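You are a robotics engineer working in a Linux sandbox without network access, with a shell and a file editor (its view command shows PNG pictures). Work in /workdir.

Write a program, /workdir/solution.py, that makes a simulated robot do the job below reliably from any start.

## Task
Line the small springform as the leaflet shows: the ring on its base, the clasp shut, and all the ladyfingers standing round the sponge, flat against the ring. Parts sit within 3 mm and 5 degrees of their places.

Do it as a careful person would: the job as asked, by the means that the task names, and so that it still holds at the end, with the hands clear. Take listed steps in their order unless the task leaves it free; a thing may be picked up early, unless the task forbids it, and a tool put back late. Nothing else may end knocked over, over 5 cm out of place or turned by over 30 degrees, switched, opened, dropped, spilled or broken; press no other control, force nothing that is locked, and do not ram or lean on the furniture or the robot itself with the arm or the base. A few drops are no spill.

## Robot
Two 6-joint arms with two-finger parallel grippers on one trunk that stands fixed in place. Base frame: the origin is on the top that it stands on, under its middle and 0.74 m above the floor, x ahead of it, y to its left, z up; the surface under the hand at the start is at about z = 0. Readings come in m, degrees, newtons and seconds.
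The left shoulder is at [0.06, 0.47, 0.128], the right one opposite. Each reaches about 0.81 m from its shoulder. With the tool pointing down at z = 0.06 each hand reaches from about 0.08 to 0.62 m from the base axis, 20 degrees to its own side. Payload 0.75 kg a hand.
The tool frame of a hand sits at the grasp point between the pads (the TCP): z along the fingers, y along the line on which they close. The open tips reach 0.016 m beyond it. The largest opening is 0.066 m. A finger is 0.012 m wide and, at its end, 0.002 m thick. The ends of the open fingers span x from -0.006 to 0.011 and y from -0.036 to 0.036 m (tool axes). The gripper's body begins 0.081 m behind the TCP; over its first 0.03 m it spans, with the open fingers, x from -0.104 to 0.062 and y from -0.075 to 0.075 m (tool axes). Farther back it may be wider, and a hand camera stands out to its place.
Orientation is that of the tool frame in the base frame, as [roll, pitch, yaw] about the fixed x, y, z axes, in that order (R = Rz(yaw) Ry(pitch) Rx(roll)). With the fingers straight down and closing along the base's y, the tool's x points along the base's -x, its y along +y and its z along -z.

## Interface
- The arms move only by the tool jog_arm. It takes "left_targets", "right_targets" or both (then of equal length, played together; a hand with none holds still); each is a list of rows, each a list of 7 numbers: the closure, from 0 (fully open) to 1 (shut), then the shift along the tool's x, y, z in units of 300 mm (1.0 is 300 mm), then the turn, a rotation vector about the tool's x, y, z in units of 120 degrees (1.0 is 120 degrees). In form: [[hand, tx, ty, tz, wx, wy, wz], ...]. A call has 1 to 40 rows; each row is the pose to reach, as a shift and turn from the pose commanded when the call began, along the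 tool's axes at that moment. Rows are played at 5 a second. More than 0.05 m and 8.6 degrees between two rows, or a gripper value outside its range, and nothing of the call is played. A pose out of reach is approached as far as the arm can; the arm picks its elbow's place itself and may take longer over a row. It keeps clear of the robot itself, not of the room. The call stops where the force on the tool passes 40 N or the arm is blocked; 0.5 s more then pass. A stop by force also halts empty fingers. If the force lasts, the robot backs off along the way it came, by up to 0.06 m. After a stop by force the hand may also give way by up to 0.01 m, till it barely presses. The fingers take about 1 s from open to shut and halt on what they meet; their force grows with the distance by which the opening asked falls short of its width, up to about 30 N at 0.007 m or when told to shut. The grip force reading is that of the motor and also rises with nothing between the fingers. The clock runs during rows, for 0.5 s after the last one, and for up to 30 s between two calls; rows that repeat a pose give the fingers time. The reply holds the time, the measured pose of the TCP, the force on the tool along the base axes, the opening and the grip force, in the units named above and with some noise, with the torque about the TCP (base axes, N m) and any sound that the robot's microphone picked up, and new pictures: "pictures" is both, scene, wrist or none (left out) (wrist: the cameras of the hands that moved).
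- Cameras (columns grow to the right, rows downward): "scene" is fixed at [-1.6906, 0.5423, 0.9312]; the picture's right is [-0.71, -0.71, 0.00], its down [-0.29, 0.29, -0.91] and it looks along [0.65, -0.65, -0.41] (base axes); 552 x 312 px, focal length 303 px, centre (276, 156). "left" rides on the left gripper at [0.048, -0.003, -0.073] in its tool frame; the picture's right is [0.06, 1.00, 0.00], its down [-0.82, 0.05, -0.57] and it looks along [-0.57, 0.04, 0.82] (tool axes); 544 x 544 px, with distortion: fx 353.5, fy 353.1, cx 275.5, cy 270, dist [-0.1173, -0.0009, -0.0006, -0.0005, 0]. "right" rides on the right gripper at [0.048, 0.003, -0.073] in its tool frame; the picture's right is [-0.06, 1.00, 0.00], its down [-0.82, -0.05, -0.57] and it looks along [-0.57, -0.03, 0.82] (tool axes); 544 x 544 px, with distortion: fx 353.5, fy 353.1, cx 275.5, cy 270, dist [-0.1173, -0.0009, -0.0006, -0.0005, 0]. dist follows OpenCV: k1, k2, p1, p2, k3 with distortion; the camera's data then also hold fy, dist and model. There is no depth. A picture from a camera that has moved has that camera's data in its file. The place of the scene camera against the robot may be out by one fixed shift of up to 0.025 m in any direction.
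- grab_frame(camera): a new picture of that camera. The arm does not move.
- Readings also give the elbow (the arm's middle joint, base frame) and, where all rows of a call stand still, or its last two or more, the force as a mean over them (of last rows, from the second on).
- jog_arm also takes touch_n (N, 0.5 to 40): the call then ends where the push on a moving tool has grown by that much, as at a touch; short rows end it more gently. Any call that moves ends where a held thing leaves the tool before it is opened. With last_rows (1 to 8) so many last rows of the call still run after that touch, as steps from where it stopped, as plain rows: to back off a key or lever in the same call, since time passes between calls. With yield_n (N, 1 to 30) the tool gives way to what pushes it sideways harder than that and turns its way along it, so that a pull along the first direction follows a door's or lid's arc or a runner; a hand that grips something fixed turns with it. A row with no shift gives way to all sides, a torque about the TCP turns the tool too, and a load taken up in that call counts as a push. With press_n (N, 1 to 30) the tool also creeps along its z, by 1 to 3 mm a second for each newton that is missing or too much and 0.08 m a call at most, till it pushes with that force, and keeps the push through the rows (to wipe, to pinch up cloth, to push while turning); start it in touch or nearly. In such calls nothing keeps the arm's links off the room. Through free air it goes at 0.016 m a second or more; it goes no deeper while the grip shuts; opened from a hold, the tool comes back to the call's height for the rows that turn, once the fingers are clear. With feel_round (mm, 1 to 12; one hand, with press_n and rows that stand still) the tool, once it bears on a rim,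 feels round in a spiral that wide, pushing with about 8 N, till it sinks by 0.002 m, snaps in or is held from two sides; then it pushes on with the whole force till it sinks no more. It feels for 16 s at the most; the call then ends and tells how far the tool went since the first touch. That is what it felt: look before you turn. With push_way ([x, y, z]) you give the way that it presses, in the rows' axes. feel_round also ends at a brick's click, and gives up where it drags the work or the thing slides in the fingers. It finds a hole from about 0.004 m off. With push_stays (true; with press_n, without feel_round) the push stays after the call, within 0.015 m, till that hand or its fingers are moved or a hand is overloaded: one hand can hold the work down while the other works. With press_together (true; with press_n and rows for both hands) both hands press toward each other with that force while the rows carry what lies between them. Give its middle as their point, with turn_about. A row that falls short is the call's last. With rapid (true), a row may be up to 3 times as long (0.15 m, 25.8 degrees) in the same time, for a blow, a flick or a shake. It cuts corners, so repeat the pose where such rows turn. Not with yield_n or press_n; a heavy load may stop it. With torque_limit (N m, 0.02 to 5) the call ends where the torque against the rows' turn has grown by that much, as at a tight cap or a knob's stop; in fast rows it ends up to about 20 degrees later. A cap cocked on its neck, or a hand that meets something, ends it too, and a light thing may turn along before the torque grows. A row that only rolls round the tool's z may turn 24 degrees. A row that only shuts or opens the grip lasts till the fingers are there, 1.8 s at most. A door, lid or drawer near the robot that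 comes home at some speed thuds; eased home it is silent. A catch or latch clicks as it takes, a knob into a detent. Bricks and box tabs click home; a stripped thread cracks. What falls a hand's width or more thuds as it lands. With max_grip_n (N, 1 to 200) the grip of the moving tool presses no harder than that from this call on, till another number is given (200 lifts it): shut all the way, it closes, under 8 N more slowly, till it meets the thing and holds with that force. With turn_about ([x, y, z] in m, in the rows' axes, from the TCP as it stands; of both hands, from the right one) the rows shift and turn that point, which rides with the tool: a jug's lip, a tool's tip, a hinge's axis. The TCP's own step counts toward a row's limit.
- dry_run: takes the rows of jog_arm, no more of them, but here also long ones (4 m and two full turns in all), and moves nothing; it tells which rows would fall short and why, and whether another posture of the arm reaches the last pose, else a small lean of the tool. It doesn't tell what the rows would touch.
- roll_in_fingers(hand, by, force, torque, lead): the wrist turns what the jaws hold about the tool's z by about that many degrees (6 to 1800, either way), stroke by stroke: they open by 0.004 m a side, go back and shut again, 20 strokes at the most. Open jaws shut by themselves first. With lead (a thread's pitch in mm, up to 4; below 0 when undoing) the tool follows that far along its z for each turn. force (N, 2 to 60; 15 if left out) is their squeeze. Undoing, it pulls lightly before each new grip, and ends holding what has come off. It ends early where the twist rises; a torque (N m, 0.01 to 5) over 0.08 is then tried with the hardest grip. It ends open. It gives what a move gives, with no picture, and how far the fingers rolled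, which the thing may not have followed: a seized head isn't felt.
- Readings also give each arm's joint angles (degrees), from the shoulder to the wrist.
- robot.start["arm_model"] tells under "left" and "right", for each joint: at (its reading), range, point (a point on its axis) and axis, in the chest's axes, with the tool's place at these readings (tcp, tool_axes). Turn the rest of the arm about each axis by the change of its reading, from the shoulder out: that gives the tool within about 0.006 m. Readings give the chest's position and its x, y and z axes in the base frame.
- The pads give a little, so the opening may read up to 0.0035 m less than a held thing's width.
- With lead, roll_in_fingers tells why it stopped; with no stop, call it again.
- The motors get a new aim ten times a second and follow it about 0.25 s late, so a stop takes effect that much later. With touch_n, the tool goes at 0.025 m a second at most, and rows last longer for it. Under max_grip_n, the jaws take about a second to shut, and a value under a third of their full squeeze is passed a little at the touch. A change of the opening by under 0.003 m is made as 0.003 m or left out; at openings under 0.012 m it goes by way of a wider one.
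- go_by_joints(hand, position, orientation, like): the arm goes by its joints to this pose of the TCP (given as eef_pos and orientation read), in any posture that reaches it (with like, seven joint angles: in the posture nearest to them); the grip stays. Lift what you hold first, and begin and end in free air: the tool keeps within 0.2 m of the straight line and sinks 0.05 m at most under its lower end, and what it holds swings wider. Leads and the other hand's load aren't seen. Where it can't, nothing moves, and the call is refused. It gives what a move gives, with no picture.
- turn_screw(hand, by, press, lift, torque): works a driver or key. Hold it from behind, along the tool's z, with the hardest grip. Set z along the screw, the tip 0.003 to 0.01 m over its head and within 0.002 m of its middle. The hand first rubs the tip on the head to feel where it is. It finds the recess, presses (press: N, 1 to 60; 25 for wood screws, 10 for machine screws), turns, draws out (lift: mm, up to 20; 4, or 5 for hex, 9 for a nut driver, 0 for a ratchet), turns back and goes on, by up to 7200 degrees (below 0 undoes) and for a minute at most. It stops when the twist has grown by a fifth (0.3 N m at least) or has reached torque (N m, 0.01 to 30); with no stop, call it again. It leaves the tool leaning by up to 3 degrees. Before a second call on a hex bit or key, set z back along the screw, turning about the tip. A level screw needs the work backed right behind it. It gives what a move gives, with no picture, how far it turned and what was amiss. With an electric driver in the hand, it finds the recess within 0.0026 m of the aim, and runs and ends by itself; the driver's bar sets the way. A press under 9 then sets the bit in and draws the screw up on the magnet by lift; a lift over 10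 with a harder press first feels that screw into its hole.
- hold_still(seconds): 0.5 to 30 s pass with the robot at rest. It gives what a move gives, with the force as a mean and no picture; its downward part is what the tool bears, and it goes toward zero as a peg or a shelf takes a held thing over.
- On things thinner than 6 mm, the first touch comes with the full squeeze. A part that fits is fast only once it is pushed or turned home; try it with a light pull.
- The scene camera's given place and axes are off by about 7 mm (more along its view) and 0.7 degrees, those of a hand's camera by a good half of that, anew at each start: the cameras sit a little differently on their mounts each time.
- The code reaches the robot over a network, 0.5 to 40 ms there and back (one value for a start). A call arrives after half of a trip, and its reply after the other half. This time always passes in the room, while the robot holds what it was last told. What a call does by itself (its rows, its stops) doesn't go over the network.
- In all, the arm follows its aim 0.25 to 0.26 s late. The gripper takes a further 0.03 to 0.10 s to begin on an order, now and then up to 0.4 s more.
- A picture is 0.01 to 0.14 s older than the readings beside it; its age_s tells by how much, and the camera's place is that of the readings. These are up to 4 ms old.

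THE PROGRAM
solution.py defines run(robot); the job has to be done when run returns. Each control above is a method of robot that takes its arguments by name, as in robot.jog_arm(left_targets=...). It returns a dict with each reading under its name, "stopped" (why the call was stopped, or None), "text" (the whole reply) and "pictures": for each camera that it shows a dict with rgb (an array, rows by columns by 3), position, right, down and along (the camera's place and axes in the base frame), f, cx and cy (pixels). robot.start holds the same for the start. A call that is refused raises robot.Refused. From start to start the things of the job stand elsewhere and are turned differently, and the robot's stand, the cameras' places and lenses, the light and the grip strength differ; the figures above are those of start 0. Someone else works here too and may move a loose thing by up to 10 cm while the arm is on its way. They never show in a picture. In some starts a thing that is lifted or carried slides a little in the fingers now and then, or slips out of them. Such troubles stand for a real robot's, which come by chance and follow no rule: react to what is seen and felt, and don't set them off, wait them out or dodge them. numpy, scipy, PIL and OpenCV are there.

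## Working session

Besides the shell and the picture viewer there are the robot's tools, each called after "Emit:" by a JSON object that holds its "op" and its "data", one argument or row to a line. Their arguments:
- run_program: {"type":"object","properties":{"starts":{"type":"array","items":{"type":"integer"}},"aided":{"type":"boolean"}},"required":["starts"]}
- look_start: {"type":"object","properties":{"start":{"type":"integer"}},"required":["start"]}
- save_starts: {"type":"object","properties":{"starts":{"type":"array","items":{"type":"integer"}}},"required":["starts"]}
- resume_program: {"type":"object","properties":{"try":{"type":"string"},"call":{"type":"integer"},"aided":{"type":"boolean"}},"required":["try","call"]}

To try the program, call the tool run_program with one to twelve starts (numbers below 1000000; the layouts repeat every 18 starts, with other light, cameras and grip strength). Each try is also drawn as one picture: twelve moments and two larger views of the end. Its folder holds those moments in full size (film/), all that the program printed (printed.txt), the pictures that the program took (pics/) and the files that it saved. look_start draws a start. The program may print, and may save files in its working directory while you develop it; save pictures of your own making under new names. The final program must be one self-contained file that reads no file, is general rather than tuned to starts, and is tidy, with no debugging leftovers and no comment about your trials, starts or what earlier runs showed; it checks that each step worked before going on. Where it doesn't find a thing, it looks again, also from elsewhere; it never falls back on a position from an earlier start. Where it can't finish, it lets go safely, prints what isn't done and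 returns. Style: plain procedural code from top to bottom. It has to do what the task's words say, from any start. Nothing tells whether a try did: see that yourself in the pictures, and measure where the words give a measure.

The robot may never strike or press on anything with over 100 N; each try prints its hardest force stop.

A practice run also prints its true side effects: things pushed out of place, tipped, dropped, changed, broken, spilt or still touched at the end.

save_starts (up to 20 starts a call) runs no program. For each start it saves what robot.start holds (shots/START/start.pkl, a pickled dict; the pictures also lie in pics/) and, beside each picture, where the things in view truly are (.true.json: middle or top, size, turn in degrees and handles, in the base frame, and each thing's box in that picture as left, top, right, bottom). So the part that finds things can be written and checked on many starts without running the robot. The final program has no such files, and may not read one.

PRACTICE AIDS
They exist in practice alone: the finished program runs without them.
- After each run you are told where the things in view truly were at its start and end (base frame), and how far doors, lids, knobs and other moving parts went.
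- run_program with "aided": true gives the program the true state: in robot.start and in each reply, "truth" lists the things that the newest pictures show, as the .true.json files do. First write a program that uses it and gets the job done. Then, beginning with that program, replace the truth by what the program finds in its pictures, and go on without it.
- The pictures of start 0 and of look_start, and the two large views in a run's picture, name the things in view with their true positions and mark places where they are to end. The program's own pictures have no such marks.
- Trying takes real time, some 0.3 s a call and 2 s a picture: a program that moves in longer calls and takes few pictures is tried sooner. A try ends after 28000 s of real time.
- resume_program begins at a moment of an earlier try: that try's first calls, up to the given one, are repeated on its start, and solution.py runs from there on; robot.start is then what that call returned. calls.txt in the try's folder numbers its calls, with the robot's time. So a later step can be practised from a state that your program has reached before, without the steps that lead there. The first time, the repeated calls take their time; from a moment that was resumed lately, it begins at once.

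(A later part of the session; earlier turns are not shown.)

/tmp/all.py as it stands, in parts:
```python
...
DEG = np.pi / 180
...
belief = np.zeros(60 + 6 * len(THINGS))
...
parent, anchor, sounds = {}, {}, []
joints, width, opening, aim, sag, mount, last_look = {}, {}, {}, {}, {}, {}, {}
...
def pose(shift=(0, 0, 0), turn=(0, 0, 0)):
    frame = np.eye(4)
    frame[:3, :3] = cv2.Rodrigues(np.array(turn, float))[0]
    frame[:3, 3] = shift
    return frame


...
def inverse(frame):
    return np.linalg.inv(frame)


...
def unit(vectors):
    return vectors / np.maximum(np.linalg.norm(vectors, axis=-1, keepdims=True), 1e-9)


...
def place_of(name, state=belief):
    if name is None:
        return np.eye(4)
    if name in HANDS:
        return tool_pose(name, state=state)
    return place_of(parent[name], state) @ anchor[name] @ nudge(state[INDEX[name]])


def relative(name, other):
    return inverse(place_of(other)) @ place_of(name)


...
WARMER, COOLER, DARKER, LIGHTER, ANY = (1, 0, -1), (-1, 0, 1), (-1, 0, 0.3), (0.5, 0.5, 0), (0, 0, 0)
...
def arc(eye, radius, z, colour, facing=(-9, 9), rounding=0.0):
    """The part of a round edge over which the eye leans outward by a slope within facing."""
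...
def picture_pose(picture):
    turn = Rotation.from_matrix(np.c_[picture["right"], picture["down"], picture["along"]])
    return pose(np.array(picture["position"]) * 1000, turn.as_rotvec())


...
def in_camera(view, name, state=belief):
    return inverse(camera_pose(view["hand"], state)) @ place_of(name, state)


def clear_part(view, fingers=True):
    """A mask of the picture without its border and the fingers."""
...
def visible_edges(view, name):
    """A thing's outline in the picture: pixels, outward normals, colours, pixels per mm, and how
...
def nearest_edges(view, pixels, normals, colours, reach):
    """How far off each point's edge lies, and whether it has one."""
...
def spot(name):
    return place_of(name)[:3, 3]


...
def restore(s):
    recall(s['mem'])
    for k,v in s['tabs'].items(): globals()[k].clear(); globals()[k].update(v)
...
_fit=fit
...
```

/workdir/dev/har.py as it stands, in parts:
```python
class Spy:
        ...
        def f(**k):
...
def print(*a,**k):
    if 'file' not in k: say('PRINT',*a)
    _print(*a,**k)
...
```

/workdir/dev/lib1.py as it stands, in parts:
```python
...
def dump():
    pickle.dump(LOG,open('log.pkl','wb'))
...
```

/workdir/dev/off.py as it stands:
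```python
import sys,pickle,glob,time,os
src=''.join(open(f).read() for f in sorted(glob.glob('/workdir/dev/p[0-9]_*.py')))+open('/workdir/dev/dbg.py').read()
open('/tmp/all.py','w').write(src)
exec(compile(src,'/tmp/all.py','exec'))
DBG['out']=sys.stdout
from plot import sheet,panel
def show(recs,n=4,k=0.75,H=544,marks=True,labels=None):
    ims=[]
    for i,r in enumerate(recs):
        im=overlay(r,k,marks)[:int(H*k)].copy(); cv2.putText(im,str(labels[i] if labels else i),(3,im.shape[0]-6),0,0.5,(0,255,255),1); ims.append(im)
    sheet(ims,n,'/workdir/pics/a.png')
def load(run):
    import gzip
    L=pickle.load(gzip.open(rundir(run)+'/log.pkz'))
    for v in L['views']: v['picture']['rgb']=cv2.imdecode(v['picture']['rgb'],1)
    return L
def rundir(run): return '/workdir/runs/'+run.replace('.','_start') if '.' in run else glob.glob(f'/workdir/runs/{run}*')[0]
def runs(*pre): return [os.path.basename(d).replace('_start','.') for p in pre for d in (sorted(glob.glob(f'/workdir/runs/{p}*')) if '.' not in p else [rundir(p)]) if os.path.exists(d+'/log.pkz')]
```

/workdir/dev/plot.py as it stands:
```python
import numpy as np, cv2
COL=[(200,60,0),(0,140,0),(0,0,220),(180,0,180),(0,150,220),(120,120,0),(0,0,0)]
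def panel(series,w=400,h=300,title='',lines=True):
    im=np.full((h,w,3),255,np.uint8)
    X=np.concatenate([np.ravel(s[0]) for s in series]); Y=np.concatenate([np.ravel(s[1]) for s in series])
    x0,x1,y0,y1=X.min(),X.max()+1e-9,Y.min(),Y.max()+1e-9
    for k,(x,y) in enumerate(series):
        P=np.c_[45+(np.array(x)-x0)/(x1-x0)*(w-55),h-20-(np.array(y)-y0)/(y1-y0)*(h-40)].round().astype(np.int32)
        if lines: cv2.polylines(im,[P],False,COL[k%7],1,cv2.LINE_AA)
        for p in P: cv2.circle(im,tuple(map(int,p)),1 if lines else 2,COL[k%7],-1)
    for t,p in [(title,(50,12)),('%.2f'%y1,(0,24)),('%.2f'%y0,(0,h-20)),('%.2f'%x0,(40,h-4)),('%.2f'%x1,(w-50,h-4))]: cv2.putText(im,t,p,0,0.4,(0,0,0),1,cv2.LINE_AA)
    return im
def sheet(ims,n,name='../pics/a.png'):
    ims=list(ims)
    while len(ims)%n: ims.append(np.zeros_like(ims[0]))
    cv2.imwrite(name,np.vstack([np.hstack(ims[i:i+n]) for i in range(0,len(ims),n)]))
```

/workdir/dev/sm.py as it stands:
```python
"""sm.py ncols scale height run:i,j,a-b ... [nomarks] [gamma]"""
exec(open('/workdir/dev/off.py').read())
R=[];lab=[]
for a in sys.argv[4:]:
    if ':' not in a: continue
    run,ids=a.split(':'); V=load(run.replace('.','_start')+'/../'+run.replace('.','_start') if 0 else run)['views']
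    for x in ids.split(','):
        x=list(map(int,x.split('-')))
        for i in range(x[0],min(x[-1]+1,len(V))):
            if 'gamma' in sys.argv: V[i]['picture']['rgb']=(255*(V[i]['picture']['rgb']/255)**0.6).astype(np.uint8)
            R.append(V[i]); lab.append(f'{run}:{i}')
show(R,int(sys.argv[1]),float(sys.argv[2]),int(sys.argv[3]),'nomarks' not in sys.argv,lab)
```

Emit:
{"op": "run_program", "data": {
  "starts": [2,4,6,7,8,9],
  "aided": true
}}

```text
start 2: the program ran to its end; ended at 96 s after 92 calls; force stops 0; side effects: ladyfinger broken; ladyfinger broken; ladyfinger broken; ladyfinger broken; ladyfinger is still touched; picture: runs/020_start2/film.png
truly, at the start (base frame, m): small pan base middle [0.329, 0.025, 0.015], turned 135.0 degrees; small pan ring middle [0.371, 0.248, 0.026], turned -91.0 degrees; ladyfinger middle [0.407, -0.296, 0.052], turned -167.0 degrees; ladyfinger middle [0.399, -0.261, 0.052], turned -167.0 degrees; ladyfinger middle [0.391, -0.226, 0.052], turned -167.0 degrees; ladyfinger middle [0.383, -0.191, 0.052], turned -167.0 degrees; ladyfinger middle [0.375, -0.156, 0.052], turned -167.0 degrees; ladyfinger middle [0.368, -0.121, 0.052], turned -167.0 degrees; ladyfinger middle [0.352, -0.309, 0.052], turned -167.0 degrees; ladyfinger middle [0.344, -0.273, 0.052], turned -167.0 degrees; ladyfinger middle [0.336, -0.238, 0.052], turned -167.0 degrees; ladyfinger middle [0.329, -0.203, 0.052], turned -167.0 degrees; ladyfinger middle [0.321, -0.168, 0.052], turned -167.0 degrees; ladyfinger middle [0.313, -0.133, 0.052], turned -167.0 degrees; striped tea towel middle [0.37, -0.43, 0.023], its own corners [[0.37, -0.462, 0.001], [0.48, -0.37, 0.009], [0.367, -0.375, 0.039], [0.214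, -0.519, 0.001]], 21% lying open; springform leaflet middle [0.586, 0.119, 0.133], turned -86.0 degrees
truly, at the end (base frame, m): small pan base middle [0.329, 0.025, 0.015], turned 135.0 degrees; small pan ring middle [0.371, 0.248, 0.026], turned -91.0 degrees; ladyfinger middle [0.407, -0.296, 0.052], turned -167.0 degrees; ladyfinger middle [0.399, -0.261, 0.052], turned -167.0 degrees; ladyfinger middle [0.391, -0.226, 0.052], turned -167.0 degrees; ladyfinger middle [0.383, -0.191, 0.052], turned -167.0 degrees; ladyfinger middle [0.375, -0.156, 0.052], turned -167.0 degrees; ladyfinger middle [0.368, -0.121, 0.052], turned -167.0 degrees; ladyfinger middle [0.352, -0.309, 0.052], turned -167.0 degrees; ladyfinger middle [-11.0, 20.3, -60.7], turned -168.0 degrees; ladyfinger middle [-11.0, 21.299, -60.7], turned -168.0 degrees; ladyfinger middle [-11.0, 22.3, -60.7], turned -167.0 degrees; ladyfinger middle [0.322, -0.168, 0.052], turned -168.0 degrees; ladyfinger middle [0.313, -0.133, 0.052], turned -167.0 degrees; biscuit rack middle [0.36, -0.215, 0.015], turned -77.0 degrees; striped tea towel middle [0.37, -0.43, 0.023], its own corners [[0.37, -0.462, 0.001], [0.48, -0.37, 0.009], [0.367, -0.375, 0.039], [0.214, -0.519, 0.001]], 21% lying open
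truly, parts that move: small pan clasp turns from 0 (shut) to 90 (open) degrees: 90 at the start, 90 to 90 on the way, 90 at the end
Traceback (most recent call last):
  File "solution.py", line 1165, in run
    globals().get('experiment',_run)(spy)
    ~~~~~~~~~~~~~~~~~~~~~~~~~~~~~~~~^^^^^
  File "solution.py", line 1194, in experiment
    if sounds: out.append('%.1f BROKE'%a); nxt()
                                           ~~~^^
  File "solution.py", line 1184, in nxt
    name=left.pop(); g(26,200); sounds.clear()
IndexError: pop from empty list

start 4: the program ran to its end; ended at 95 s after 92 calls; force stops 0; side effects: ladyfinger broken; ladyfinger broken; ladyfinger broken; ladyfinger broken; ladyfinger is still touched; picture: runs/020_start4/film.png
truly, at the start (base frame, m): small pan base middle [0.341, 0.056, 0.015], turned -155.0 degrees; small pan ring middle [0.353, 0.253, 0.026], turned -116.0 degrees; ladyfinger middle [0.327, -0.301, 0.052], turned 166.0 degrees; ladyfinger middle [0.335, -0.266, 0.052], turned 166.0 degrees; ladyfinger middle [0.344, -0.231, 0.052], turned 166.0 degrees; ladyfinger middle [0.352, -0.196, 0.052], turned 166.0 degrees; ladyfinger middle [0.361, -0.161, 0.052], turned 166.0 degrees; ladyfinger middle [0.37, -0.126, 0.052], turned 166.0 degrees; ladyfinger middle [0.272, -0.288, 0.052], turned 166.0 degrees; ladyfinger middle [0.281, -0.253, 0.052], turned 166.0 degrees; ladyfinger middle [0.289, -0.218, 0.052], turned 166.0 degrees; ladyfinger middle [0.298, -0.183, 0.052], turned 166.0 degrees; ladyfinger middle [0.307, -0.148, 0.052], turned 166.0 degrees; ladyfinger middle [0.315, -0.113, 0.052], turned 166.0 degrees; biscuit rack middle [0.321, -0.207, 0.015], turned -104.0 degrees; springform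 leaflet middle [0.585, 0.025, 0.133], turned -85.0 degrees
truly, at the end (base frame, m): small pan base middle [0.341, 0.056, 0.015], turned -155.0 degrees; small pan ring middle [0.353, 0.253, 0.026], turned -116.0 degrees; ladyfinger middle [0.327, -0.301, 0.052], turned 166.0 degrees; ladyfinger middle [0.335, -0.266, 0.052], turned 166.0 degrees; ladyfinger middle [0.344, -0.231, 0.052], turned 166.0 degrees; ladyfinger middle [0.352, -0.196, 0.052], turned 166.0 degrees; ladyfinger middle [0.361, -0.161, 0.052], turned 166.0 degrees; ladyfinger middle [0.37, -0.126, 0.052], turned 166.0 degrees; ladyfinger middle [0.272, -0.288, 0.052], turned 166.0 degrees; ladyfinger middle [-11.0, 20.299, -60.7], turned 165.0 degrees; ladyfinger middle [-11.0, 21.301, -60.7], turned 166.0 degrees; ladyfinger middle [-11.0, 22.301, -60.7], turned 166.0 degrees; ladyfinger middle [0.306, -0.147, 0.052], turned 166.0 degrees; ladyfinger middle [0.315, -0.113, 0.052], turned 166.0 degrees; biscuit rack middle [0.321, -0.207, 0.015], turned -104.0 degrees; small pan clasp middle [0.263, 0.282, 0.028], turned to 90.0 degrees (shut 0.0, open 90.0)
truly, parts that move: small pan clasp turns from 0 (shut) to 90 (open) degrees: 90 at the start, 90 to 90 on the way, 90 at the end
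Traceback (most recent call last):
  File "solution.py", line 1165, in run
    globals().get('experiment',_run)(spy)
    ~~~~~~~~~~~~~~~~~~~~~~~~~~~~~~~~^^^^^
  File "solution.py", line 1194, in experiment
    if sounds: out.append('%.1f BROKE'%a); nxt()
                                           ~~~^^
  File "solution.py", line 1184, in nxt
    name=left.pop(); g(26,200); sounds.clear()
IndexError: pop from empty list

start 6: the program ran to its end; ended at 177 s after 170 calls; force stops 0; side effects: ladyfinger broken; picture: runs/020_start6/film.png
truly, at the start (base frame, m): small pan base middle [0.326, 0.104, 0.015], turned -21.0 degrees; small pan ring middle [0.351, 0.382, 0.026], turned -109.0 degrees; ladyfinger middle [0.321, -0.296, 0.052], turned 177.0 degrees; ladyfinger middle [0.323, -0.26, 0.052], turned 177.0 degrees; ladyfinger middle [0.325, -0.224, 0.052], turned 177.0 degrees; ladyfinger middle [0.327, -0.188, 0.052], turned 177.0 degrees; ladyfinger middle [0.329, -0.152, 0.052], turned 177.0 degrees; ladyfinger middle [0.331, -0.116, 0.052], turned 177.0 degrees; ladyfinger middle [0.265, -0.292, 0.052], turned 177.0 degrees; ladyfinger middle [0.267, -0.256, 0.052], turned 177.0 degrees; ladyfinger middle [0.269, -0.221, 0.052], turned 177.0 degrees; ladyfinger middle [0.271, -0.185, 0.052], turned 177.0 degrees; ladyfinger middle [0.273, -0.149, 0.052], turned 177.0 degrees; ladyfinger middle [0.275, -0.113, 0.052], turned 177.0 degrees; springform leaflet middle [0.571, 0.049, 0.133], turned -89.0 degrees; biscuit rack middle [0.298, -0.204, 0.015], turned -93.0 degrees
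truly, at the end (base frame, m): small pan base middle [0.326, 0.104, 0.015], turned -21.0 degrees; small pan ring middle [0.351, 0.382, 0.026], turned -109.0 degrees; ladyfinger middle [0.324, -0.283, 0.051], turned 179.0 degrees; ladyfinger middle [0.324, -0.247, 0.051], turned -179.0 degrees; ladyfinger middle [0.324, -0.211, 0.051], turned -179.0 degrees; ladyfinger middle [0.324, -0.175, 0.051], turned -179.0 degrees; ladyfinger middle [0.325, -0.139, 0.051], turned -180.0 degrees; ladyfinger middle [0.267, -0.319, 0.051], turned 177.0 degrees; ladyfinger middle [-11.008, 20.295, -60.7], turned 177.0 degrees; ladyfinger middle [0.271, -0.242, 0.052], turned -166.0 degrees; ladyfinger middle [0.27, -0.199, 0.052], turned -179.0 degrees; ladyfinger middle [0.269, -0.175, 0.051], turned -179.0 degrees; ladyfinger middle [0.269, -0.139, 0.051], turned -177.0 degrees; biscuit rack middle [0.297, -0.221, 0.015], turned -90.0 degrees; striped tea towel middle [0.37, -0.43, 0.023], its own corners [[0.37, -0.462, 0.001], [0.48, -0.37, 0.009], [0.367, -0.375, 0.039], [0.214, -0.519, 0.001]], 21% lying open; springform leaflet middle [0.571, 0.049, 0.133], turned -89.0 degrees
truly, parts that move: small pan clasp turns from 0 (shut) to 90 (open) degrees: 90 at the start, 90 to 90 on the way, 90 at the end

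start 7: the program ran to its end; ended at 154 s after 152 calls; force stops 0; side effects: ladyfinger broken; ladyfinger broken; ladyfinger broken; ladyfinger broken; ladyfinger is still touched; picture: runs/020_start7/film.png
truly, at the start (base frame, m): small pan base middle [0.342, 0.083, 0.015], turned 179.0 degrees; small pan ring middle [0.221, 0.352, 0.026], turned -40.0 degrees; ladyfinger middle [0.291, -0.291, 0.052], turned 159.0 degrees; ladyfinger middle [0.304, -0.258, 0.052], turned 159.0 degrees; ladyfinger middle [0.317, -0.224, 0.052], turned 159.0 degrees; ladyfinger middle [0.33, -0.191, 0.052], turned 159.0 degrees; ladyfinger middle [0.343, -0.157, 0.052], turned 159.0 degrees; ladyfinger middle [0.356, -0.124, 0.052], turned 159.0 degrees; ladyfinger middle [0.239, -0.271, 0.052], turned 159.0 degrees; ladyfinger middle [0.252, -0.238, 0.052], turned 159.0 degrees; ladyfinger middle [0.264, -0.204, 0.052], turned 159.0 degrees; ladyfinger middle [0.277, -0.171, 0.052], turned 159.0 degrees; ladyfinger middle [0.29, -0.137, 0.052], turned 159.0 degrees; ladyfinger middle [0.303, -0.103, 0.052], turned 159.0 degrees; springform leaflet middle [0.559, 0.014, 0.133], turned -84.0 degrees; biscuit rack middle [0.297, -0.197, 0.015], turned -111.0 degrees
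truly, at the end (base frame, m): small pan base middle [0.342, 0.083, 0.015], turned 179.0 degrees; small pan ring middle [0.221, 0.352, 0.026], turned -40.0 degrees; ladyfinger middle [0.29, -0.294, 0.052], turned 159.0 degrees; ladyfinger middle [0.303, -0.261, 0.052], turned 159.0 degrees; ladyfinger middle [0.316, -0.227, 0.052], turned 159.0 degrees; ladyfinger middle [0.328, -0.193, 0.052], turned 159.0 degrees; ladyfinger middle [0.341, -0.16, 0.052], turned 159.0 degrees; ladyfinger middle [0.354, -0.126, 0.052], turned 159.0 degrees; ladyfinger middle [0.238, -0.274, 0.052], turned 159.0 degrees; ladyfinger middle [-11.0, 20.3, -60.7], turned 160.0 degrees; ladyfinger middle [-11.0, 21.3, -60.7], turned 159.0 degrees; ladyfinger middle [-11.0, 22.3, -60.7], turned 159.0 degrees; ladyfinger middle [0.289, -0.141, 0.052], turned 159.0 degrees; ladyfinger middle [0.302, -0.106, 0.052], turned 159.0 degrees; biscuit rack middle [0.296, -0.2, 0.015], turned -111.0 degrees; small pan clasp middle [0.171, 0.272, 0.028], turned to 90.0 degrees (shut 0.0, open 90.0)
truly, parts that move: small pan clasp turns from 0 (shut) to 90 (open) degrees: 90 at the start, 90 to 90 on the way, 90 at the end
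Traceback (most recent call last):
  File "solution.py", line 1165, in run
    globals().get('experiment',_run)(spy)
    ~~~~~~~~~~~~~~~~~~~~~~~~~~~~~~~~^^^^^
  File "solution.py", line 1194, in experiment
    if sounds: out.append('%.1f BROKE'%a); nxt()
                                           ~~~^^
  File "solution.py", line 1184, in nxt
    name=left.pop(); g(26,200); sounds.clear()
IndexError: pop from empty list

start 8: the program ran to its end; ended at 188 s after 177 calls; force stops 0; side effects: ladyfinger broken; ladyfinger broken; picture: runs/020_start8/film.png
truly, at the start (base frame, m): small pan base middle [0.317, 0.089, 0.015], turned -138.0 degrees; small pan ring middle [0.27, 0.395, 0.026], turned -74.0 degrees; ladyfinger middle [0.362, -0.295, 0.052], turned -172.0 degrees; ladyfinger middle [0.357, -0.259, 0.052], turned -172.0 degrees; ladyfinger middle [0.352, -0.224, 0.052], turned -172.0 degrees; ladyfinger middle [0.346, -0.188, 0.052], turned -172.0 degrees; ladyfinger middle [0.341, -0.153, 0.052], turned -172.0 degrees; ladyfinger middle [0.336, -0.117, 0.052], turned -172.0 degrees; ladyfinger middle [0.307, -0.303, 0.052], turned -172.0 degrees; ladyfinger middle [0.301, -0.268, 0.052], turned -172.0 degrees; ladyfinger middle [0.296, -0.232, 0.052], turned -172.0 degrees; ladyfinger middle [0.291, -0.196, 0.052], turned -172.0 degrees; ladyfinger middle [0.286, -0.161, 0.052], turned -172.0 degrees; ladyfinger middle [0.28, -0.125, 0.052], turned -172.0 degrees; striped tea towel middle [0.37, -0.43, 0.023], its own corners [[0.37, -0.462, 0.001], [0.48, -0.37, 0.009], [0.367, -0.375, 0.039], [0.214, -0.519, 0.001]], 21% lying open; springform leaflet middle [0.582, 0.024, 0.133], turned -84.0 degrees
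truly, at the end (base frame, m): small pan base middle [0.317, 0.089, 0.015], turned -138.0 degrees; small pan ring middle [0.27, 0.395, 0.026], turned -74.0 degrees; ladyfinger middle [0.362, -0.295, 0.052], turned -171.0 degrees; ladyfinger middle [0.357, -0.26, 0.052], turned -171.0 degrees; ladyfinger middle [0.346, -0.189, 0.052], turned -171.0 degrees; ladyfinger middle [0.341, -0.153, 0.052], turned -171.0 degrees; ladyfinger middle [0.336, -0.117, 0.052], turned -171.0 degrees; ladyfinger middle [0.307, -0.304, 0.052], turned -171.0 degrees; ladyfinger middle [-11.0, 20.299, -60.7], turned -171.0 degrees; ladyfinger middle [-11.0, 21.299, -60.7], turned -172.0 degrees; ladyfinger middle [0.29, -0.196, 0.052], turned -173.0 degrees; ladyfinger middle [0.286, -0.161, 0.052], turned -171.0 degrees; ladyfinger middle [0.28, -0.126, 0.052], turned -172.0 degrees; biscuit rack middle [0.321, -0.211, 0.015], turned -81.0 degrees; striped tea towel middle [0.37, -0.43, 0.023], its own corners [[0.37, -0.462, 0.001], [0.48, -0.37, 0.009], [0.367, -0.375, 0.039], [0.214, -0.519, 0.001]], 21% lying open; springform leaflet middle [0.582, 0.024, 0.133], turned -84.0 degrees

start 9: the program ran to its end; ended at 15 s after 7 calls; force stops 0; side effects: none; picture: runs/020_start9/film.png
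truly, at the start (base frame, m): small pan base middle [0.328, 0.117, 0.015], turned -159.0 degrees; small pan ring middle [0.269, 0.321, 0.026], turned -42.0 degrees; ladyfinger middle [0.364, -0.302, 0.052], turned -168.0 degrees; ladyfinger middle [0.356, -0.267, 0.052], turned -168.0 degrees; ladyfinger middle [0.349, -0.232, 0.052], turned -168.0 degrees; ladyfinger middle [0.341, -0.197, 0.052], turned -168.0 degrees; ladyfinger middle [0.334, -0.161, 0.052], turned -168.0 degrees; ladyfinger middle [0.326, -0.126, 0.052], turned -168.0 degrees; ladyfinger middle [0.309, -0.314, 0.052], turned -168.0 degrees; ladyfinger middle [0.302, -0.279, 0.052], turned -168.0 degrees; ladyfinger middle [0.294, -0.243, 0.052], turned -168.0 degrees; ladyfinger middle [0.287, -0.208, 0.052], turned -168.0 degrees; ladyfinger middle [0.279, -0.173, 0.052], turned -168.0 degrees; ladyfinger middle [0.271, -0.138, 0.052], turned -168.0 degrees; springform leaflet middle [0.568, 0.085, 0.133], turned -88.0 degrees; small pan clasp middle [0.217, 0.242, 0.028], turned to 90.0 degrees (shut 0.0, open 90.0)
truly, at the end (base frame, m): small pan base middle [0.328, 0.117, 0.015], turned -159.0 degrees; small pan ring middle [0.269, 0.321, 0.026], turned -42.0 degrees; ladyfinger middle [0.364, -0.302, 0.052], turned -168.0 degrees; ladyfinger middle [0.349, -0.232, 0.052], turned -168.0 degrees; ladyfinger middle [0.341, -0.197, 0.052], turned -168.0 degrees; ladyfinger middle [0.334, -0.161, 0.052], turned -168.0 degrees; ladyfinger middle [0.326, -0.126, 0.052], turned -168.0 degrees; ladyfinger middle [0.309, -0.314, 0.052], turned -168.0 degrees; ladyfinger middle [0.302, -0.279, 0.052], turned -168.0 degrees; ladyfinger middle [0.294, -0.243, 0.052], turned -168.0 degrees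; ladyfinger middle [0.287, -0.208, 0.052], turned -168.0 degrees; ladyfinger middle [0.279, -0.173, 0.052], turned -168.0 degrees; ladyfinger middle [0.271, -0.138, 0.052], turned -168.0 degrees; striped tea towel middle [0.37, -0.43, 0.023], its own corners [[0.37, -0.462, 0.001], [0.48, -0.37, 0.009], [0.367, -0.375, 0.039], [0.214, -0.519, 0.001]], 21% lying open; small pan clasp middle [0.217, 0.242, 0.028], turned to 90.0 degrees (shut 0.0, open 90.0); biscuit rack middle [0.318, -0.22, 0.015], turned -78.0 degrees
truly, parts that move: small pan clasp turns from 0 (shut) to 90 (open) degrees: 90 at the start, 90 to 90 on the way, 90 at the end
Traceback (most recent call last):
  File "solution.py", line 1165, in run
    globals().get('experiment',_run)(spy)
    ~~~~~~~~~~~~~~~~~~~~~~~~~~~~~~~~^^^^^
  File "solution.py", line 1176, in experiment
    find_rack(robot)
    ~~~~~~~~~^^^^^^^
  File "solution.py", line 994, in find_rack
    find(robot, "right", "rack")
    ~~~~^^^^^^^^^^^^^^^^^^^^^^^^
  File "solution.py", line 771, in find
    raise Trouble("the %s was not found" % name)
<run_path>.Trouble: the rack was not found
```

```bash
cd /workdir; grep -E "RES|!!|Error|Trouble" runs/020*/say.txt | cut -c1-900
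```

```text
runs/020_start2/say.txt:[c25 v5 t30] !! stopped in row 1 (right hand): the held thing left the tool; the commanded pose is now the measured one ['heard: crash', 'stopped in row 1 (right hand): the held thing left the tool; the commanded pose is now the measured one']
runs/020_start2/say.txt:[c47 v7 t51] !! None ['heard: crash']
runs/020_start2/say.txt:[c69 v9 t73] !! stopped in row 1 (right hand): the held thing left the tool; the commanded pose is now the measured one ['heard: crash', 'stopped in row 1 (right hand): the held thing left the tool; the commanded pose is now the measured one']
runs/020_start2/say.txt:[c91 v11 t95] !! stopped in row 1 (right hand): the held thing left the tool; the commanded pose is now the measured one ['heard: crash', 'stopped in row 1 (right hand): the held thing left the tool; the commanded pose is now the measured one']
runs/020_start2/say.txt:IndexError: pop from empty list
runs/020_start4/say.txt:[c25 v5 t30] !! stopped in row 1 (right hand): the held thing left the tool; the commanded pose is now the measured one ['heard: crash', 'stopped in row 1 (right hand): the held thing left the tool; the commanded pose is now the measured one']
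runs/020_start4/say.txt:[c47 v7 t51] !! None ['heard: crash']
runs/020_start4/say.txt:[c64 v9 t68] !! stopped in row 1 (right hand): the held thing left the tool; the commanded pose is now the measured one ['heard: crash', 'stopped in row 1 (right hand): the held thing left the tool; the commanded pose is now the measured one']
runs/020_start4/say.txt:[c91 v11 t94] !! None ['heard: crash']
runs/020_start4/say.txt:IndexError: pop from empty list
runs/020_start6/say.txt:[c26 v5 t31] !! None ['heard: crash']
runs/020_start6/say.txt:[c168 v7 t174] RES 10.7>8.8/22 10.8>8.3/0 10.9>9.9/6 11.2>9.2/9(then 0) 11.4>10.3/11(then 8) 11.4>7.0/1 11.4>7.2/0 11.4>7.3/2 11.4>7.4/2(then 0) 11.4>9.2/8 11.4>9.2/8 11.4>9.9/10(then 9) 11.6>10.7/6(then 5) 11.6>9.4/7 11.7>7.4/0 11.8>10.1/8(then 7) 11.8>9.4/6 12.0>7.8/0 12.0>9.5/5 12.1>8.2/0 12.1>8.3/0 12.1>8.3/1 12.2>10.1/6 12.3>8.7/0 12.3>8.7/1 12.7 BROKE 12.7>8.8/18(then 4) 12.7>9.0/15(then 0) 12.7>9.4/0 14.4>11.7/0 9.6>7.0/24
runs/020_start7/say.txt:[c25 v5 t31] !! stopped in row 1 (right hand): the held thing left the tool; the commanded pose is now the measured one ['heard: crash', 'stopped in row 1 (right hand): the held thing left the tool; the commanded pose is now the measured one']
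runs/020_start7/say.txt:[c47 v7 t52] !! stopped in row 1 (right hand): the held thing left the tool; the commanded pose is now the measured one ['heard: crash', 'stopped in row 1 (right hand): the held thing left the tool; the commanded pose is now the measured one']
runs/020_start7/say.txt:[c69 v9 t73] !! stopped in row 1 (right hand): the held thing left the tool; the commanded pose is now the measured one ['heard: crash', 'stopped in row 1 (right hand): the held thing left the tool; the commanded pose is now the measured one']
runs/020_start7/say.txt:[c151 v11 t153] !! stopped in row 1 (right hand): the held thing left the tool; the commanded pose is now the measured one ['heard: crash', 'stopped in row 1 (right hand): the held thing left the tool; the commanded pose is now the measured one']
runs/020_start7/say.txt:IndexError: pop from empty list
runs/020_start8/say.txt:[c25 v5 t31] !! stopped in row 1 (right hand): the held thing left the tool; the commanded pose is now the measured one ['heard: crash', 'stopped in row 1 (right hand): the held thing left the tool; the commanded pose is now the measured one']
runs/020_start8/say.txt:[c107 v7 t116] !! stopped in row 1 (right hand): the held thing left the tool; the commanded pose is now the measured one ['heard: crash', 'stopped in row 1 (right hand): the held thing left the tool; the commanded pose is now the measured one']
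runs/020_start8/say.txt:[c175 v9 t185] RES 10.7>9.0/12 11.1>9.2/10 11.1>9.2/10 11.2>9.2/10(then 8) 11.2>9.2/8 11.2>9.2/9 11.2>9.2/9 11.2>9.2/9 11.2>9.2/9 11.2>9.4/8 11.2>9.5/10(then 9) 11.2>9.5/10(then 9) 11.6>9.2/7 11.6>9.4/7 11.6>9.4/7 11.6>9.4/7 11.7>9.4/5 12.1>9.4/5 12.1>9.5/4 12.1>9.5/4 12.2>9.5/3 12.2>9.5/3 12.2>9.5/4 12.2>9.5/4 12.4 BROKE 12.4>10.2/5 12.4>9.4/0 12.4>9.5/2 12.4>9.5/3 12.6 BROKE 12.6>8.5/0 12.6>9.7/2
runs/020_start9/say.txt:    raise Trouble("the %s was not found" % name)
runs/020_start9/say.txt:<run_path>.Trouble: the rack was not found
```

```bash
cd /workdir/dev; cat > t6.py <<'EOF'
exec(open('off.py').read())
import gzip
for run in runs(sys.argv[1]):
    L=pickle.load(gzip.open(rundir(run)+'/log.pkz')); h='right'
    C=[c for c in L['calls'] if c['n']=='jog_arm' and 'r' in c and 'right_targets' in c['k']]
    out=[]
    for a,c in zip(C,C[1:]):
        ask=66*(1-c['k'][h+'_targets'][-1][0]); w0=a['r']['right_width']*1000
        if (c['k'].get('max_grip_n')==8 and ask<11) or 'crash' in c['r']['text']: out.append('%.1f(%.1f)%.1f/%.0f[%.1f]'%(w0,ask,c['r'][h+'_width']*1000,c['r'][h+'_finger_force'],c['r']['time']-a['r']['time'])+('*%s*'%c['k'].get('max_grip_n'))*('crash' in c['r']['text']))
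    print(run,*sorted(out))
EOF
python3 t6.py 020 | grep -v "^020.6"
```

```text
020.2 10.8(7.2)9.0/10[1.2] 10.8(7.2)9.0/11[1.2] 10.8(7.2)9.0/12[1.2] 11.0(7.4)9.0/10[0.8] 12.0(8.4)9.4/4[1.2] 12.0(8.4)9.4/5[1.2] 12.0(8.4)9.6/4[1.2] 12.0(8.4)9.6/4[1.3] 12.4(8.8)8.2/0[1.1]*8* 12.4(8.8)8.2/0[1.1]*8* 12.4(8.8)8.6/33[1.6]*8* 12.6(9.0)3.2/15[0.8]*8*
020.4 10.6(7.0)8.9/13[0.8] 10.9(7.3)9.2/12[0.7] 11.2(7.6)9.2/10[1.2] 11.2(7.6)9.2/9[0.7] 11.6(8.0)9.2/7[0.7] 11.6(8.0)9.2/8[1.3] 11.9(8.3)9.2/5[1.3] 12.2(8.6)8.6/0[1.5]*8* 12.2(8.6)9.2/4[1.2] 12.5(8.9)7.9/0[1.1]*8* 12.5(8.9)8.6/33[0.8]*8* 12.5(8.9)9.9/0[1.2]*8*
020.7 10.5(6.9)9.0/12[1.2] 10.9(7.3)9.0/10[1.2] 10.9(7.3)9.0/10[1.3] 10.9(7.3)9.0/12[0.7] 10.9(7.3)9.0/12[1.3] 11.2(7.6)9.0/10[0.8] 11.2(7.6)9.6/9[0.7] 11.5(7.9)9.3/6[1.3] 11.5(7.9)9.3/7[1.2] 11.5(7.9)9.3/7[1.3] 11.5(7.9)9.3/8[1.3] 11.8(8.2)10.2/8[0.9] 11.8(8.2)9.3/5[0.7] 11.8(8.2)9.3/6[0.7] 11.8(8.2)9.3/6[1.2] 12.1(8.5)9.3/4[1.3] 12.1(8.5)9.6/4[0.7] 12.1(8.5)9.6/4[0.8] 12.4(8.8)10.5/6[1.2] 12.4(8.8)8.7/0[1.1]*8* 12.4(8.8)9.0/0[1.5]*8* 12.4(8.8)9.6/0[1.1]*8* 12.7(9.1)8.7/32[1.8]*8* 12.7(9.1)9.9/2[0.7]
020.8 10.7(7.1)9.0/12[0.7] 11.1(7.5)9.2/10[0.8] 11.1(7.5)9.2/10[1.2] 11.2(7.6)9.2/10[1.3] 11.2(7.6)9.2/8[1.2] 11.2(7.6)9.2/9[0.7] 11.2(7.6)9.2/9[0.8] 11.2(7.6)9.2/9[1.2] 11.2(7.6)9.2/9[1.2] 11.2(7.6)9.4/8[0.7] 11.2(7.6)9.5/10[1.2] 11.2(7.6)9.5/10[1.2] 11.6(8.0)9.2/7[0.7] 11.6(8.0)9.4/7[0.7] 11.6(8.0)9.4/7[1.2] 11.6(8.0)9.4/7[1.2] 11.7(8.1)9.4/5[1.3] 12.1(8.5)9.4/5[1.2] 12.1(8.5)9.5/4[0.7] 12.1(8.5)9.5/4[0.7] 12.2(8.6)9.5/3[0.8] 12.2(8.6)9.5/3[1.2] 12.2(8.6)9.5/4[1.3] 12.2(8.6)9.5/4[1.3] 12.4(8.8)10.2/5[0.7] 12.4(8.8)9.4/0[1.2]*8* 12.4(8.8)9.5/2[1.3] 12.4(8.8)9.5/3[0.7] 12.6(9.0)8.5/0[1.0]*8* 12.6(9.0)9.7/2[0.7]
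020.9
```

```bash
cd /workdir/dev; head -32 ../runs/020_start6/say.txt | cut -c1-160; head -12 ../runs/020_start9/say.txt | cut -c1-160; python3 sm.py 5 0.7 544 020.6:2-7 020.9:2-4 020.7:2
```

```text
[c0 v0 t0]   fit left fingers OK n84 q1.00 chi1 d3.5 (0.0 0.0 0.0 | 0.0 -0.0 -0.0) left
[c0 v1 t0]   fit right fingers OK n84 q1.00 chi1 d1.8 (-0.0 -0.0 0.0 | 0.0 -0.0 -0.0) right
[c1 v1 t4] move left [290. 440. 230.] yaw 0 err [ 0.7 -0.1  3. ] [-0.6 -0.7  0.1] F [5.9, -2.1, 3.8] w 66.0
[c2 v1 t6] move right [ 239.4 -313.6  217.7] yaw 40 err [-2.5 -1.3  1.6] [-0.  -0.4 -0.2] F [2.9, 4.8, 3.4] w 66.0
[c3 v2 t6]   fit rack OK n98 q0.72 chi1 d7.2 (301.7 -194.5 -0.0 yaw -94.9 lean 0.0) 
[c4 v2 t10] move right [ 224.4 -186.5  159.6] yaw -5 err [ 0.9 -2.4 -3.8] [-0.5  0.6  0.1] F [-1.9, -6.2, -1.3] w 66.0
[c5 v3 t10]   fit rack OK n75 q0.60 chi2 d8.0 (292.2 -197.6 -0.0 yaw -93.3 lean 0.0) 
[c7 v3 t13] move right [ 265.1 -250.1  132. ] yaw -3 err [ 2.2  3.5 -0.9] [-0.   0.1  0.1] F [0.4, 0.9, 3.6] w 26.0
[c8 v4 t13]   fit rack OK n61 q1.00 chi25 d6.5 (299.7 -206.2 0.0 yaw -95.1 lean 0.0) 
[c8 v4 t13]   fit ladyfinger 5 OK n55 q1.00 chi15 d2.2 (54.5 -27.6 52.1 yaw 90.5 lean 0.7) rack
[c9 v4 t14] move right [ 274.8 -262.1  109.1] yaw -6 err [0.6 0.5 0.8] [ 0.3 -0.3  0. ] F [3.8, 6.5, -0.3] w 26.0
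[c10 v5 t14]   fit rack OK n57 q1.00 chi4 d1.1 (309.7 -215.6 0.0 yaw -97.7 lean 0.0) 
[c10 v5 t14]   fit ladyfinger 5 OK n68 q1.00 chi6 d1.0 (54.5 -28.1 52.1 yaw 90.4 lean 0.8) rack
[c11 v5 t16] move right [ 280.5 -267.4   87.2] yaw -7 err [-1.5  0.1  0.6] [-0.1  0.1  0.1] F [0.8, 0.1, 3.0] w 26.0
[c26 v5 t31] !! None ['heard: crash']
[c28 v5 t33] move right [ 277.  -268.9  135. ] yaw -6 err [-0.  -1.  -0.3] [-0.2  0.1 -0.3] F [0.5, 0.7, -5.6] w 26.4
[c29 v5 t34] move right [ 285.1 -230.8  132. ] yaw -7 err [ 1.2  0.7 -2.4] [-0.3 -0.  -0.1] F [-3.7, -5.5, -1.4] w 26.4
[c30 v6 t34]   fit rack OK n67 q0.97 chi7 d1.9 (306.7 -210.6 0.0 yaw -94.8 lean 0.0) 
[c30 v6 t34]   fit ladyfinger 4 OK n53 q1.00 chi5 d1.0 (18.5 -28.1 52.0 yaw 90.3 lean 0.6) rack
[c31 v6 t36] move right [ 281.7 -227.8  109.1] yaw -5 err [-0.8 -0.  -1.4] [-0.3  0.2 -0.1] F [-0.1, 1.2, 3.2] w 26.4
[c32 v7 t36]   fit rack OK n68 q0.94 chi2 d0.5 (305.8 -210.3 0.0 yaw -94.9 lean 0.0) 
[c32 v7 t36]   fit ladyfinger 4 OK n68 q1.00 chi1 d0.3 (18.5 -28.3 52.1 yaw 90.4 lean 0.6) rack
[c33 v7 t37] move right [ 280.  -226.7   87.1] yaw -5 err [-0.   0.3 -0.6] [-0.   0.1 -0.1] F [-0.1, 0.9, 2.8] w 26.4
[c168 v7 t174] RES 10.7>8.8/22 10.8>8.3/0 10.9>9.9/6 11.2>9.2/9(then 0) 11.4>10.3/11(then 8) 11.4>7.0/1 11.4>7.2/0 11.4>7.3/2 11.4>7.4/2(then 0) 11.4>9.2/8 11.4
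[c170 v7 t177] move right [ 261.2 -248.8  135. ] yaw -5 err [-0.7  0.3  3.9] [ 0.3 -0.  -0.2] F [1.3, -0.2, -4.5] w 25.9
[c0 v0 t0]   fit left fingers OK n84 q1.00 chi1 d2.0 (-0.0 -0.0 0.0 | 0.0 -0.0 0.0) left
[c0 v1 t0]   fit right fingers OK n84 q1.00 chi2 d4.2 (0.0 0.0 -0.0 | 0.0 0.0 -0.0) right
[c1 v1 t4] move left [290. 440. 230.] yaw 0 err [-0.1  2.2  4.3] [-0.2 -0.8 -0.1] F [4.5, -2.2, 3.4] w 66.0
[c2 v1 t6] move right [ 239.8 -313.7  218. ] yaw 40 err [ 0.2 -3.6  1.8] [ 0.2 -0.5 -0.2] F [4.9, 1.9, 3.9] w 66.0
[c3 v2 t6]   fit rack FAIL n100 q0.53 chi3 d0.0 (330.0 -210.0 0.0 yaw -78.0 lean 0.0) 
[c3 v2 t6]   fit rack FAIL n136 q0.26 chi2 d0.0 (410.0 -340.0 0.0 yaw -165.0 lean 0.0) 
[c3 v2 t6]   fit rack FAIL n97 q0.22 chi0 d0.0 (316.0 -122.0 0.0 yaw -132.0 lean 0.0) 
[c4 v2 t10] move right [ 220.7 -180.2  218. ] yaw 61 err [-4.4  1.4 -6.8] [-0.3  0.7 -0.5] F [-3.0, -6.5, -3.7] w 66.0
[c5 v3 t10]   fit rack FAIL n99 q0.18 chi5 d0.0 (372.0 -152.0 0.0 yaw -168.0 lean 0.0) 
[c5 v3 t10]   fit rack FAIL n93 q0.17 chi5 d0.0 (352.0 -156.0 0.0 yaw -168.0 lean 0.0) 
[c5 v3 t10]   fit rack FAIL n97 q0.37 chi4 d0.0 (280.0 -174.0 0.0 yaw -165.0 lean 0.0) 
[c6 v3 t15] move right [ 205.2 -439.6  218. ] yaw 11 err [-0.9 -0.9  6.7] [-0.1 -0.9  0.3] F [2.0, 3.5, 4.0] w 66.0
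```

View /workdir/pics/a.png

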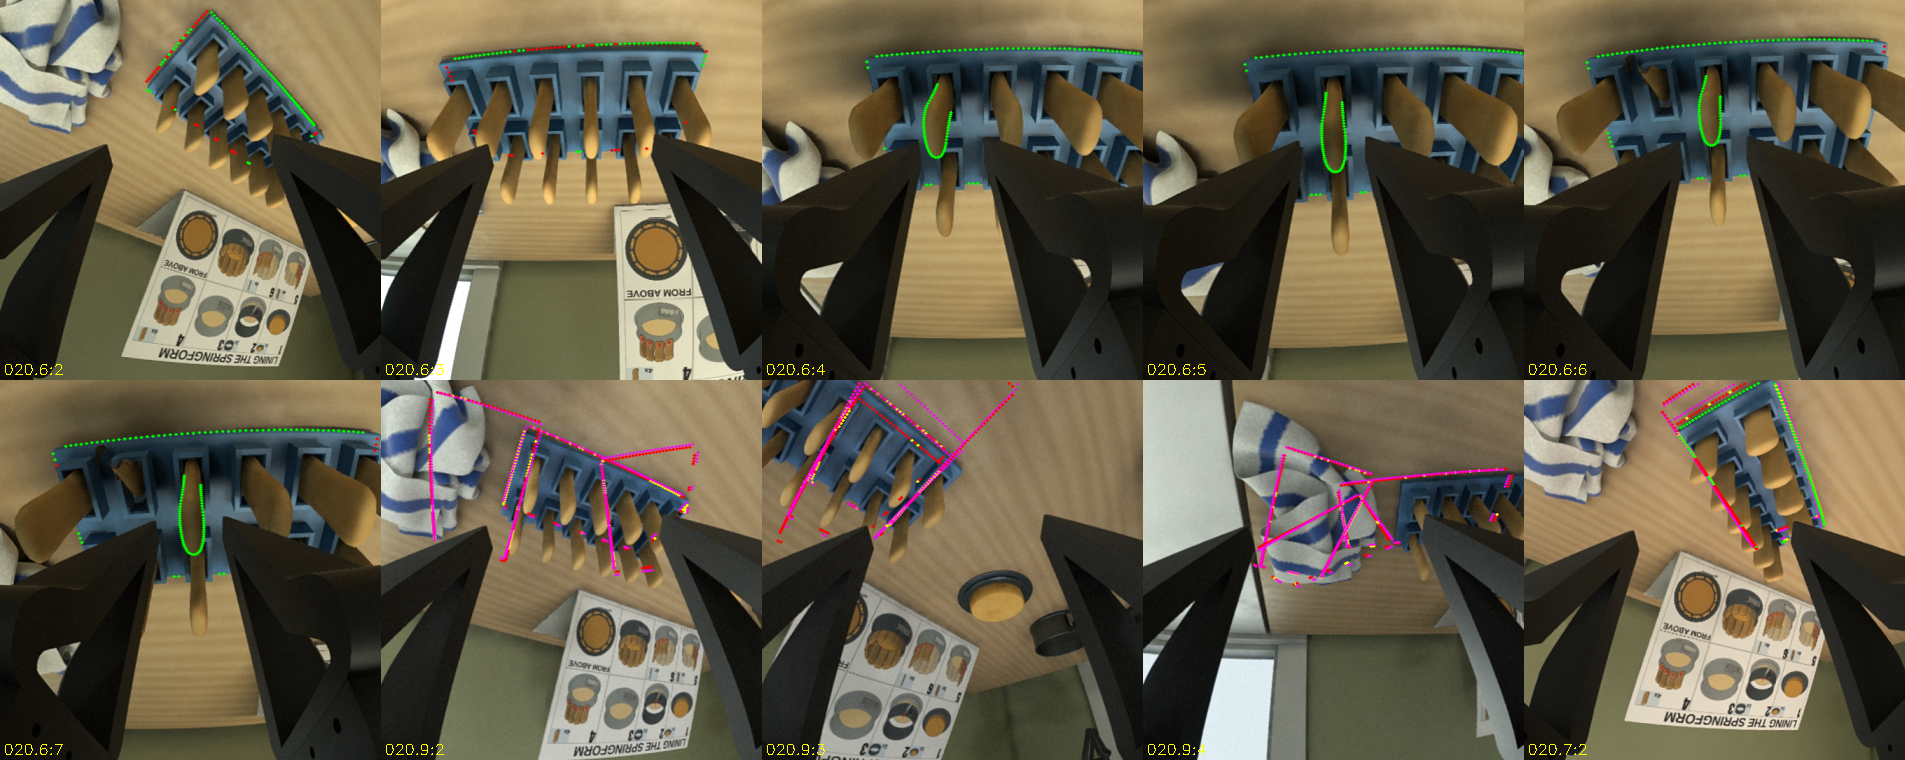

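```bash
cd /workdir/dev; rm -f rackV.pkl rackV2.pkl ringV.pkl; cat > ba1.py <<'EOF'
exec(open('off.py').read())
from scipy.optimize import least_squares
import scipy.sparse as sp
EDGE_STRENGTH=1.2
# groups: owner, r, z, rounding, colour, facing
G=dict(flange_far=('base',70,2.7,0,WARMER,(-9,0)),flange_near=('base',69.9,1.2,0,WARMER,(0,9)),sponge=('base',43.5,25.5,5,COOLER,(-9,-.05)),spongefoot=('base',48,10.5,0,COOLER,(.05,9)),
 bead_far=('ring',63,50.5,1.5,WARMER,(-9,-.03)),bead_near=('ring',63,50.5,-1.5,ANY,(.05,9)))
names=list(G); D=[]
_outline=outline
for run in runs('011','012','013'):
    L=load(run); V=L['views']
    for i,r in enumerate(V):
        ok={f['name'] for f in r['fits'] if f['ok']}
        if 'base' not in ok: continue
        after=[c for c in L['calls'] if c['no']==r['call']+1][0]['snap']
        restore(r['snap']); 
        view=dict(r['picture'],hand=r['hand'],image=r['picture']['rgb'].astype(np.float32)); view['clear']=clear_part(view)
        outline=_outline
        if not _fit(view,'base',least=20): continue
        on=parent.get('ring')=='base'
        if on: _fit(view,'ring',least=20)
        obs=[]
        for g,(own,R,z,ro,col,fac) in enumerate(G.values()):
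            if own=='ring' and not on: continue
            if names[g]=='spongefoot' and 'ring' in parent and np.linalg.norm(spot('ring')-spot('base'))<100: continue
            outline=lambda name,eye:[arc(eye,R,z,col,fac,ro)]
            p,n,c,s,_=visible_edges(view,own)
            if len(p)<4: continue
            o,f=nearest_edges(view,p,n,c,3)
            q=(p+o[:,None]*n)[f]
            if len(q)<4: continue
            K=np.array([[view['f'],0,view['cx']],[0,view['fy'],view['cy']],[0,0,1]])
            u=cv2.undistortPointsIter(q[:,None],K,np.array(view['dist']),None,None,(3,30,1e-6))[:,0]
            obs.append((g,unit(np.c_[u,np.ones(len(u))])))
        D.append(dict(run=run,i=i,hand=r['hand'],cam=inverse(in_camera(view,'base')),ring=relative('ring','base') if on else None,obs=obs,raw=picture_pose(r['picture']),q=joints[r['hand']].copy(),state=belief.copy(),mount=dict(mount),base=place_of('base')))
pickle.dump((G,D),open('ba1.pkl','wb')); print(len(D),[(d['run'],d['i']) for d in D])
EOF
python3 ba1.py | cut -c1-600
cat > ba2.py <<'EOF'
exec(open('off.py').read())
G,D=pickle.load(open('ba1.pkl','rb')); names=list(G)
P0=np.array([v[1:4] for v in G.values()],float)
def res(d,c,P):
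    cam=pose(c[:3])@d['cam']@pose(turn=c[3:6]); out=[]
    for g,rays in d['obs']:
        R,z,ro=P[g]; e=cam[:3,3].copy(); u=rays@cam[:3,:3].T
        if G[names[g]][0]=='ring': e-=np.r_[d['ring'][:2,3]+c[6:8],3.0]
        t=(z-e[2])/u[:,2]; X=e+t[:,None]*u
        for _ in range(3):
            rad=unit(X*(1,1,0)); C=rad*R+(0,0,z); tan=np.c_[-rad[:,1],rad[:,0],0*t]
            n=unit(np.cross(tan,-u)); 
            t=(z+ro*n[:,2]-e[2])/u[:,2]; X=e+t[:,None]*u-ro*n
        out.append((np.sum((e-C)*n,1)-ro)*353/t)
    return np.concatenate(out)
def solve(sigP,D,quiet=False):
    P=P0.copy(); C=np.zeros((len(D),8)); n=P.size
    for it in range(6):
        H=np.zeros((n+8*len(D),)*2); b=np.zeros(len(H))
        H[range(n),range(n)]+=1/sigP.ravel()**2; b[:n]-=(P-P0).ravel()/sigP.ravel()**2; S=[]
        for k,d in enumerate(D):
            r=res(d,C[k],P); J=np.array([(res(d,C[k],P+1e-5*e.reshape(P.shape))-r)/1e-5 for e in np.eye(n)]+[(res(d,C[k]+1e-6*e,P)-r)/1e-6 for e in np.eye(8)]).T
            w=1/0.5**2/(1+(r/0.5)**2); I=np.r_[0:n,n+8*k:n+8*k+8]
            H[np.ix_(I,I)]+=J.T*w@J; b[I]-=J.T*w@r; S.append(r)
            s=np.r_[[8]*3,[0.25*DEG]*3,0.5,0.5]; H[I[n:],I[n:]]+=1/s**2; b[I[n:]]-=C[k]/s**2
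        x=np.linalg.solve(H,b); P+=x[:n].reshape(P.shape); C+=x[n:].reshape(C.shape)
    sd=np.sqrt(np.diag(np.linalg.inv(H))[:n]).reshape(P.shape)
    print('med res',np.median(np.abs(np.concatenate(S))))
    for g,nm in enumerate(names): print(nm,P[g],sd[g],sum(len(o[1]) for d in D for o in d['obs'] if o[0]==g))
    return P,C
sig=np.array([[.01,1,.01],[.5,1,.01],[3,3,2],[2,2,.01],[1,2,.3],[1,2,.3]])
P,C=solve(sig,D)
print([(d['i'],round(c[2],1)) for d,c in zip(D,C) if d['run']=='013.2'])
for run in ('011.4','012.10','012.2','012.3','013.2'): print(run); solve(np.array([[.01,.01,.01],[.5,.01,.01],[3,.01,.01],[2,.01,.01],[1,.01,.01],[1,.01,.01]]),[d for d in D if d['run']==run])
EOF
python3 ba2.py
```

```text
Traceback (most recent call last):
  File "/workdir/dev/ba1.py", line 27, in <module>
    p,n,c,s,_=visible_edges(view,own)
              ~~~~~~~~~~~~~^^^^^^^^^^
  File "/tmp/all.py", line 524, in visible_edges
    keep = (sample(view["clear"], pixels) > 0) & (apply(frame, points)[:, 2] > 20)
            ~~~~~~^^^^^^^^^^^^^^^^^^^^^^^
  File "/tmp/all.py", line 470, in sample
    grid = pixels.reshape(len(pixels), -1, 2).astype(np.float32)
           ~~~~~~~~~~~~~~^^^^^^^^^^^^^^^^^^^^
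ValueError: cannot reshape array of size 0 into shape (0,newaxis,2)
Traceback (most recent call last):
  File "/workdir/dev/ba2.py", line 2, in <module>
    G,D=pickle.load(open('ba1.pkl','rb')); names=list(G)
                    ~~~~^^^^^^^^^^^^^^^^
FileNotFoundError: [Errno 2] No such file or directory: 'ba1.pkl'
```

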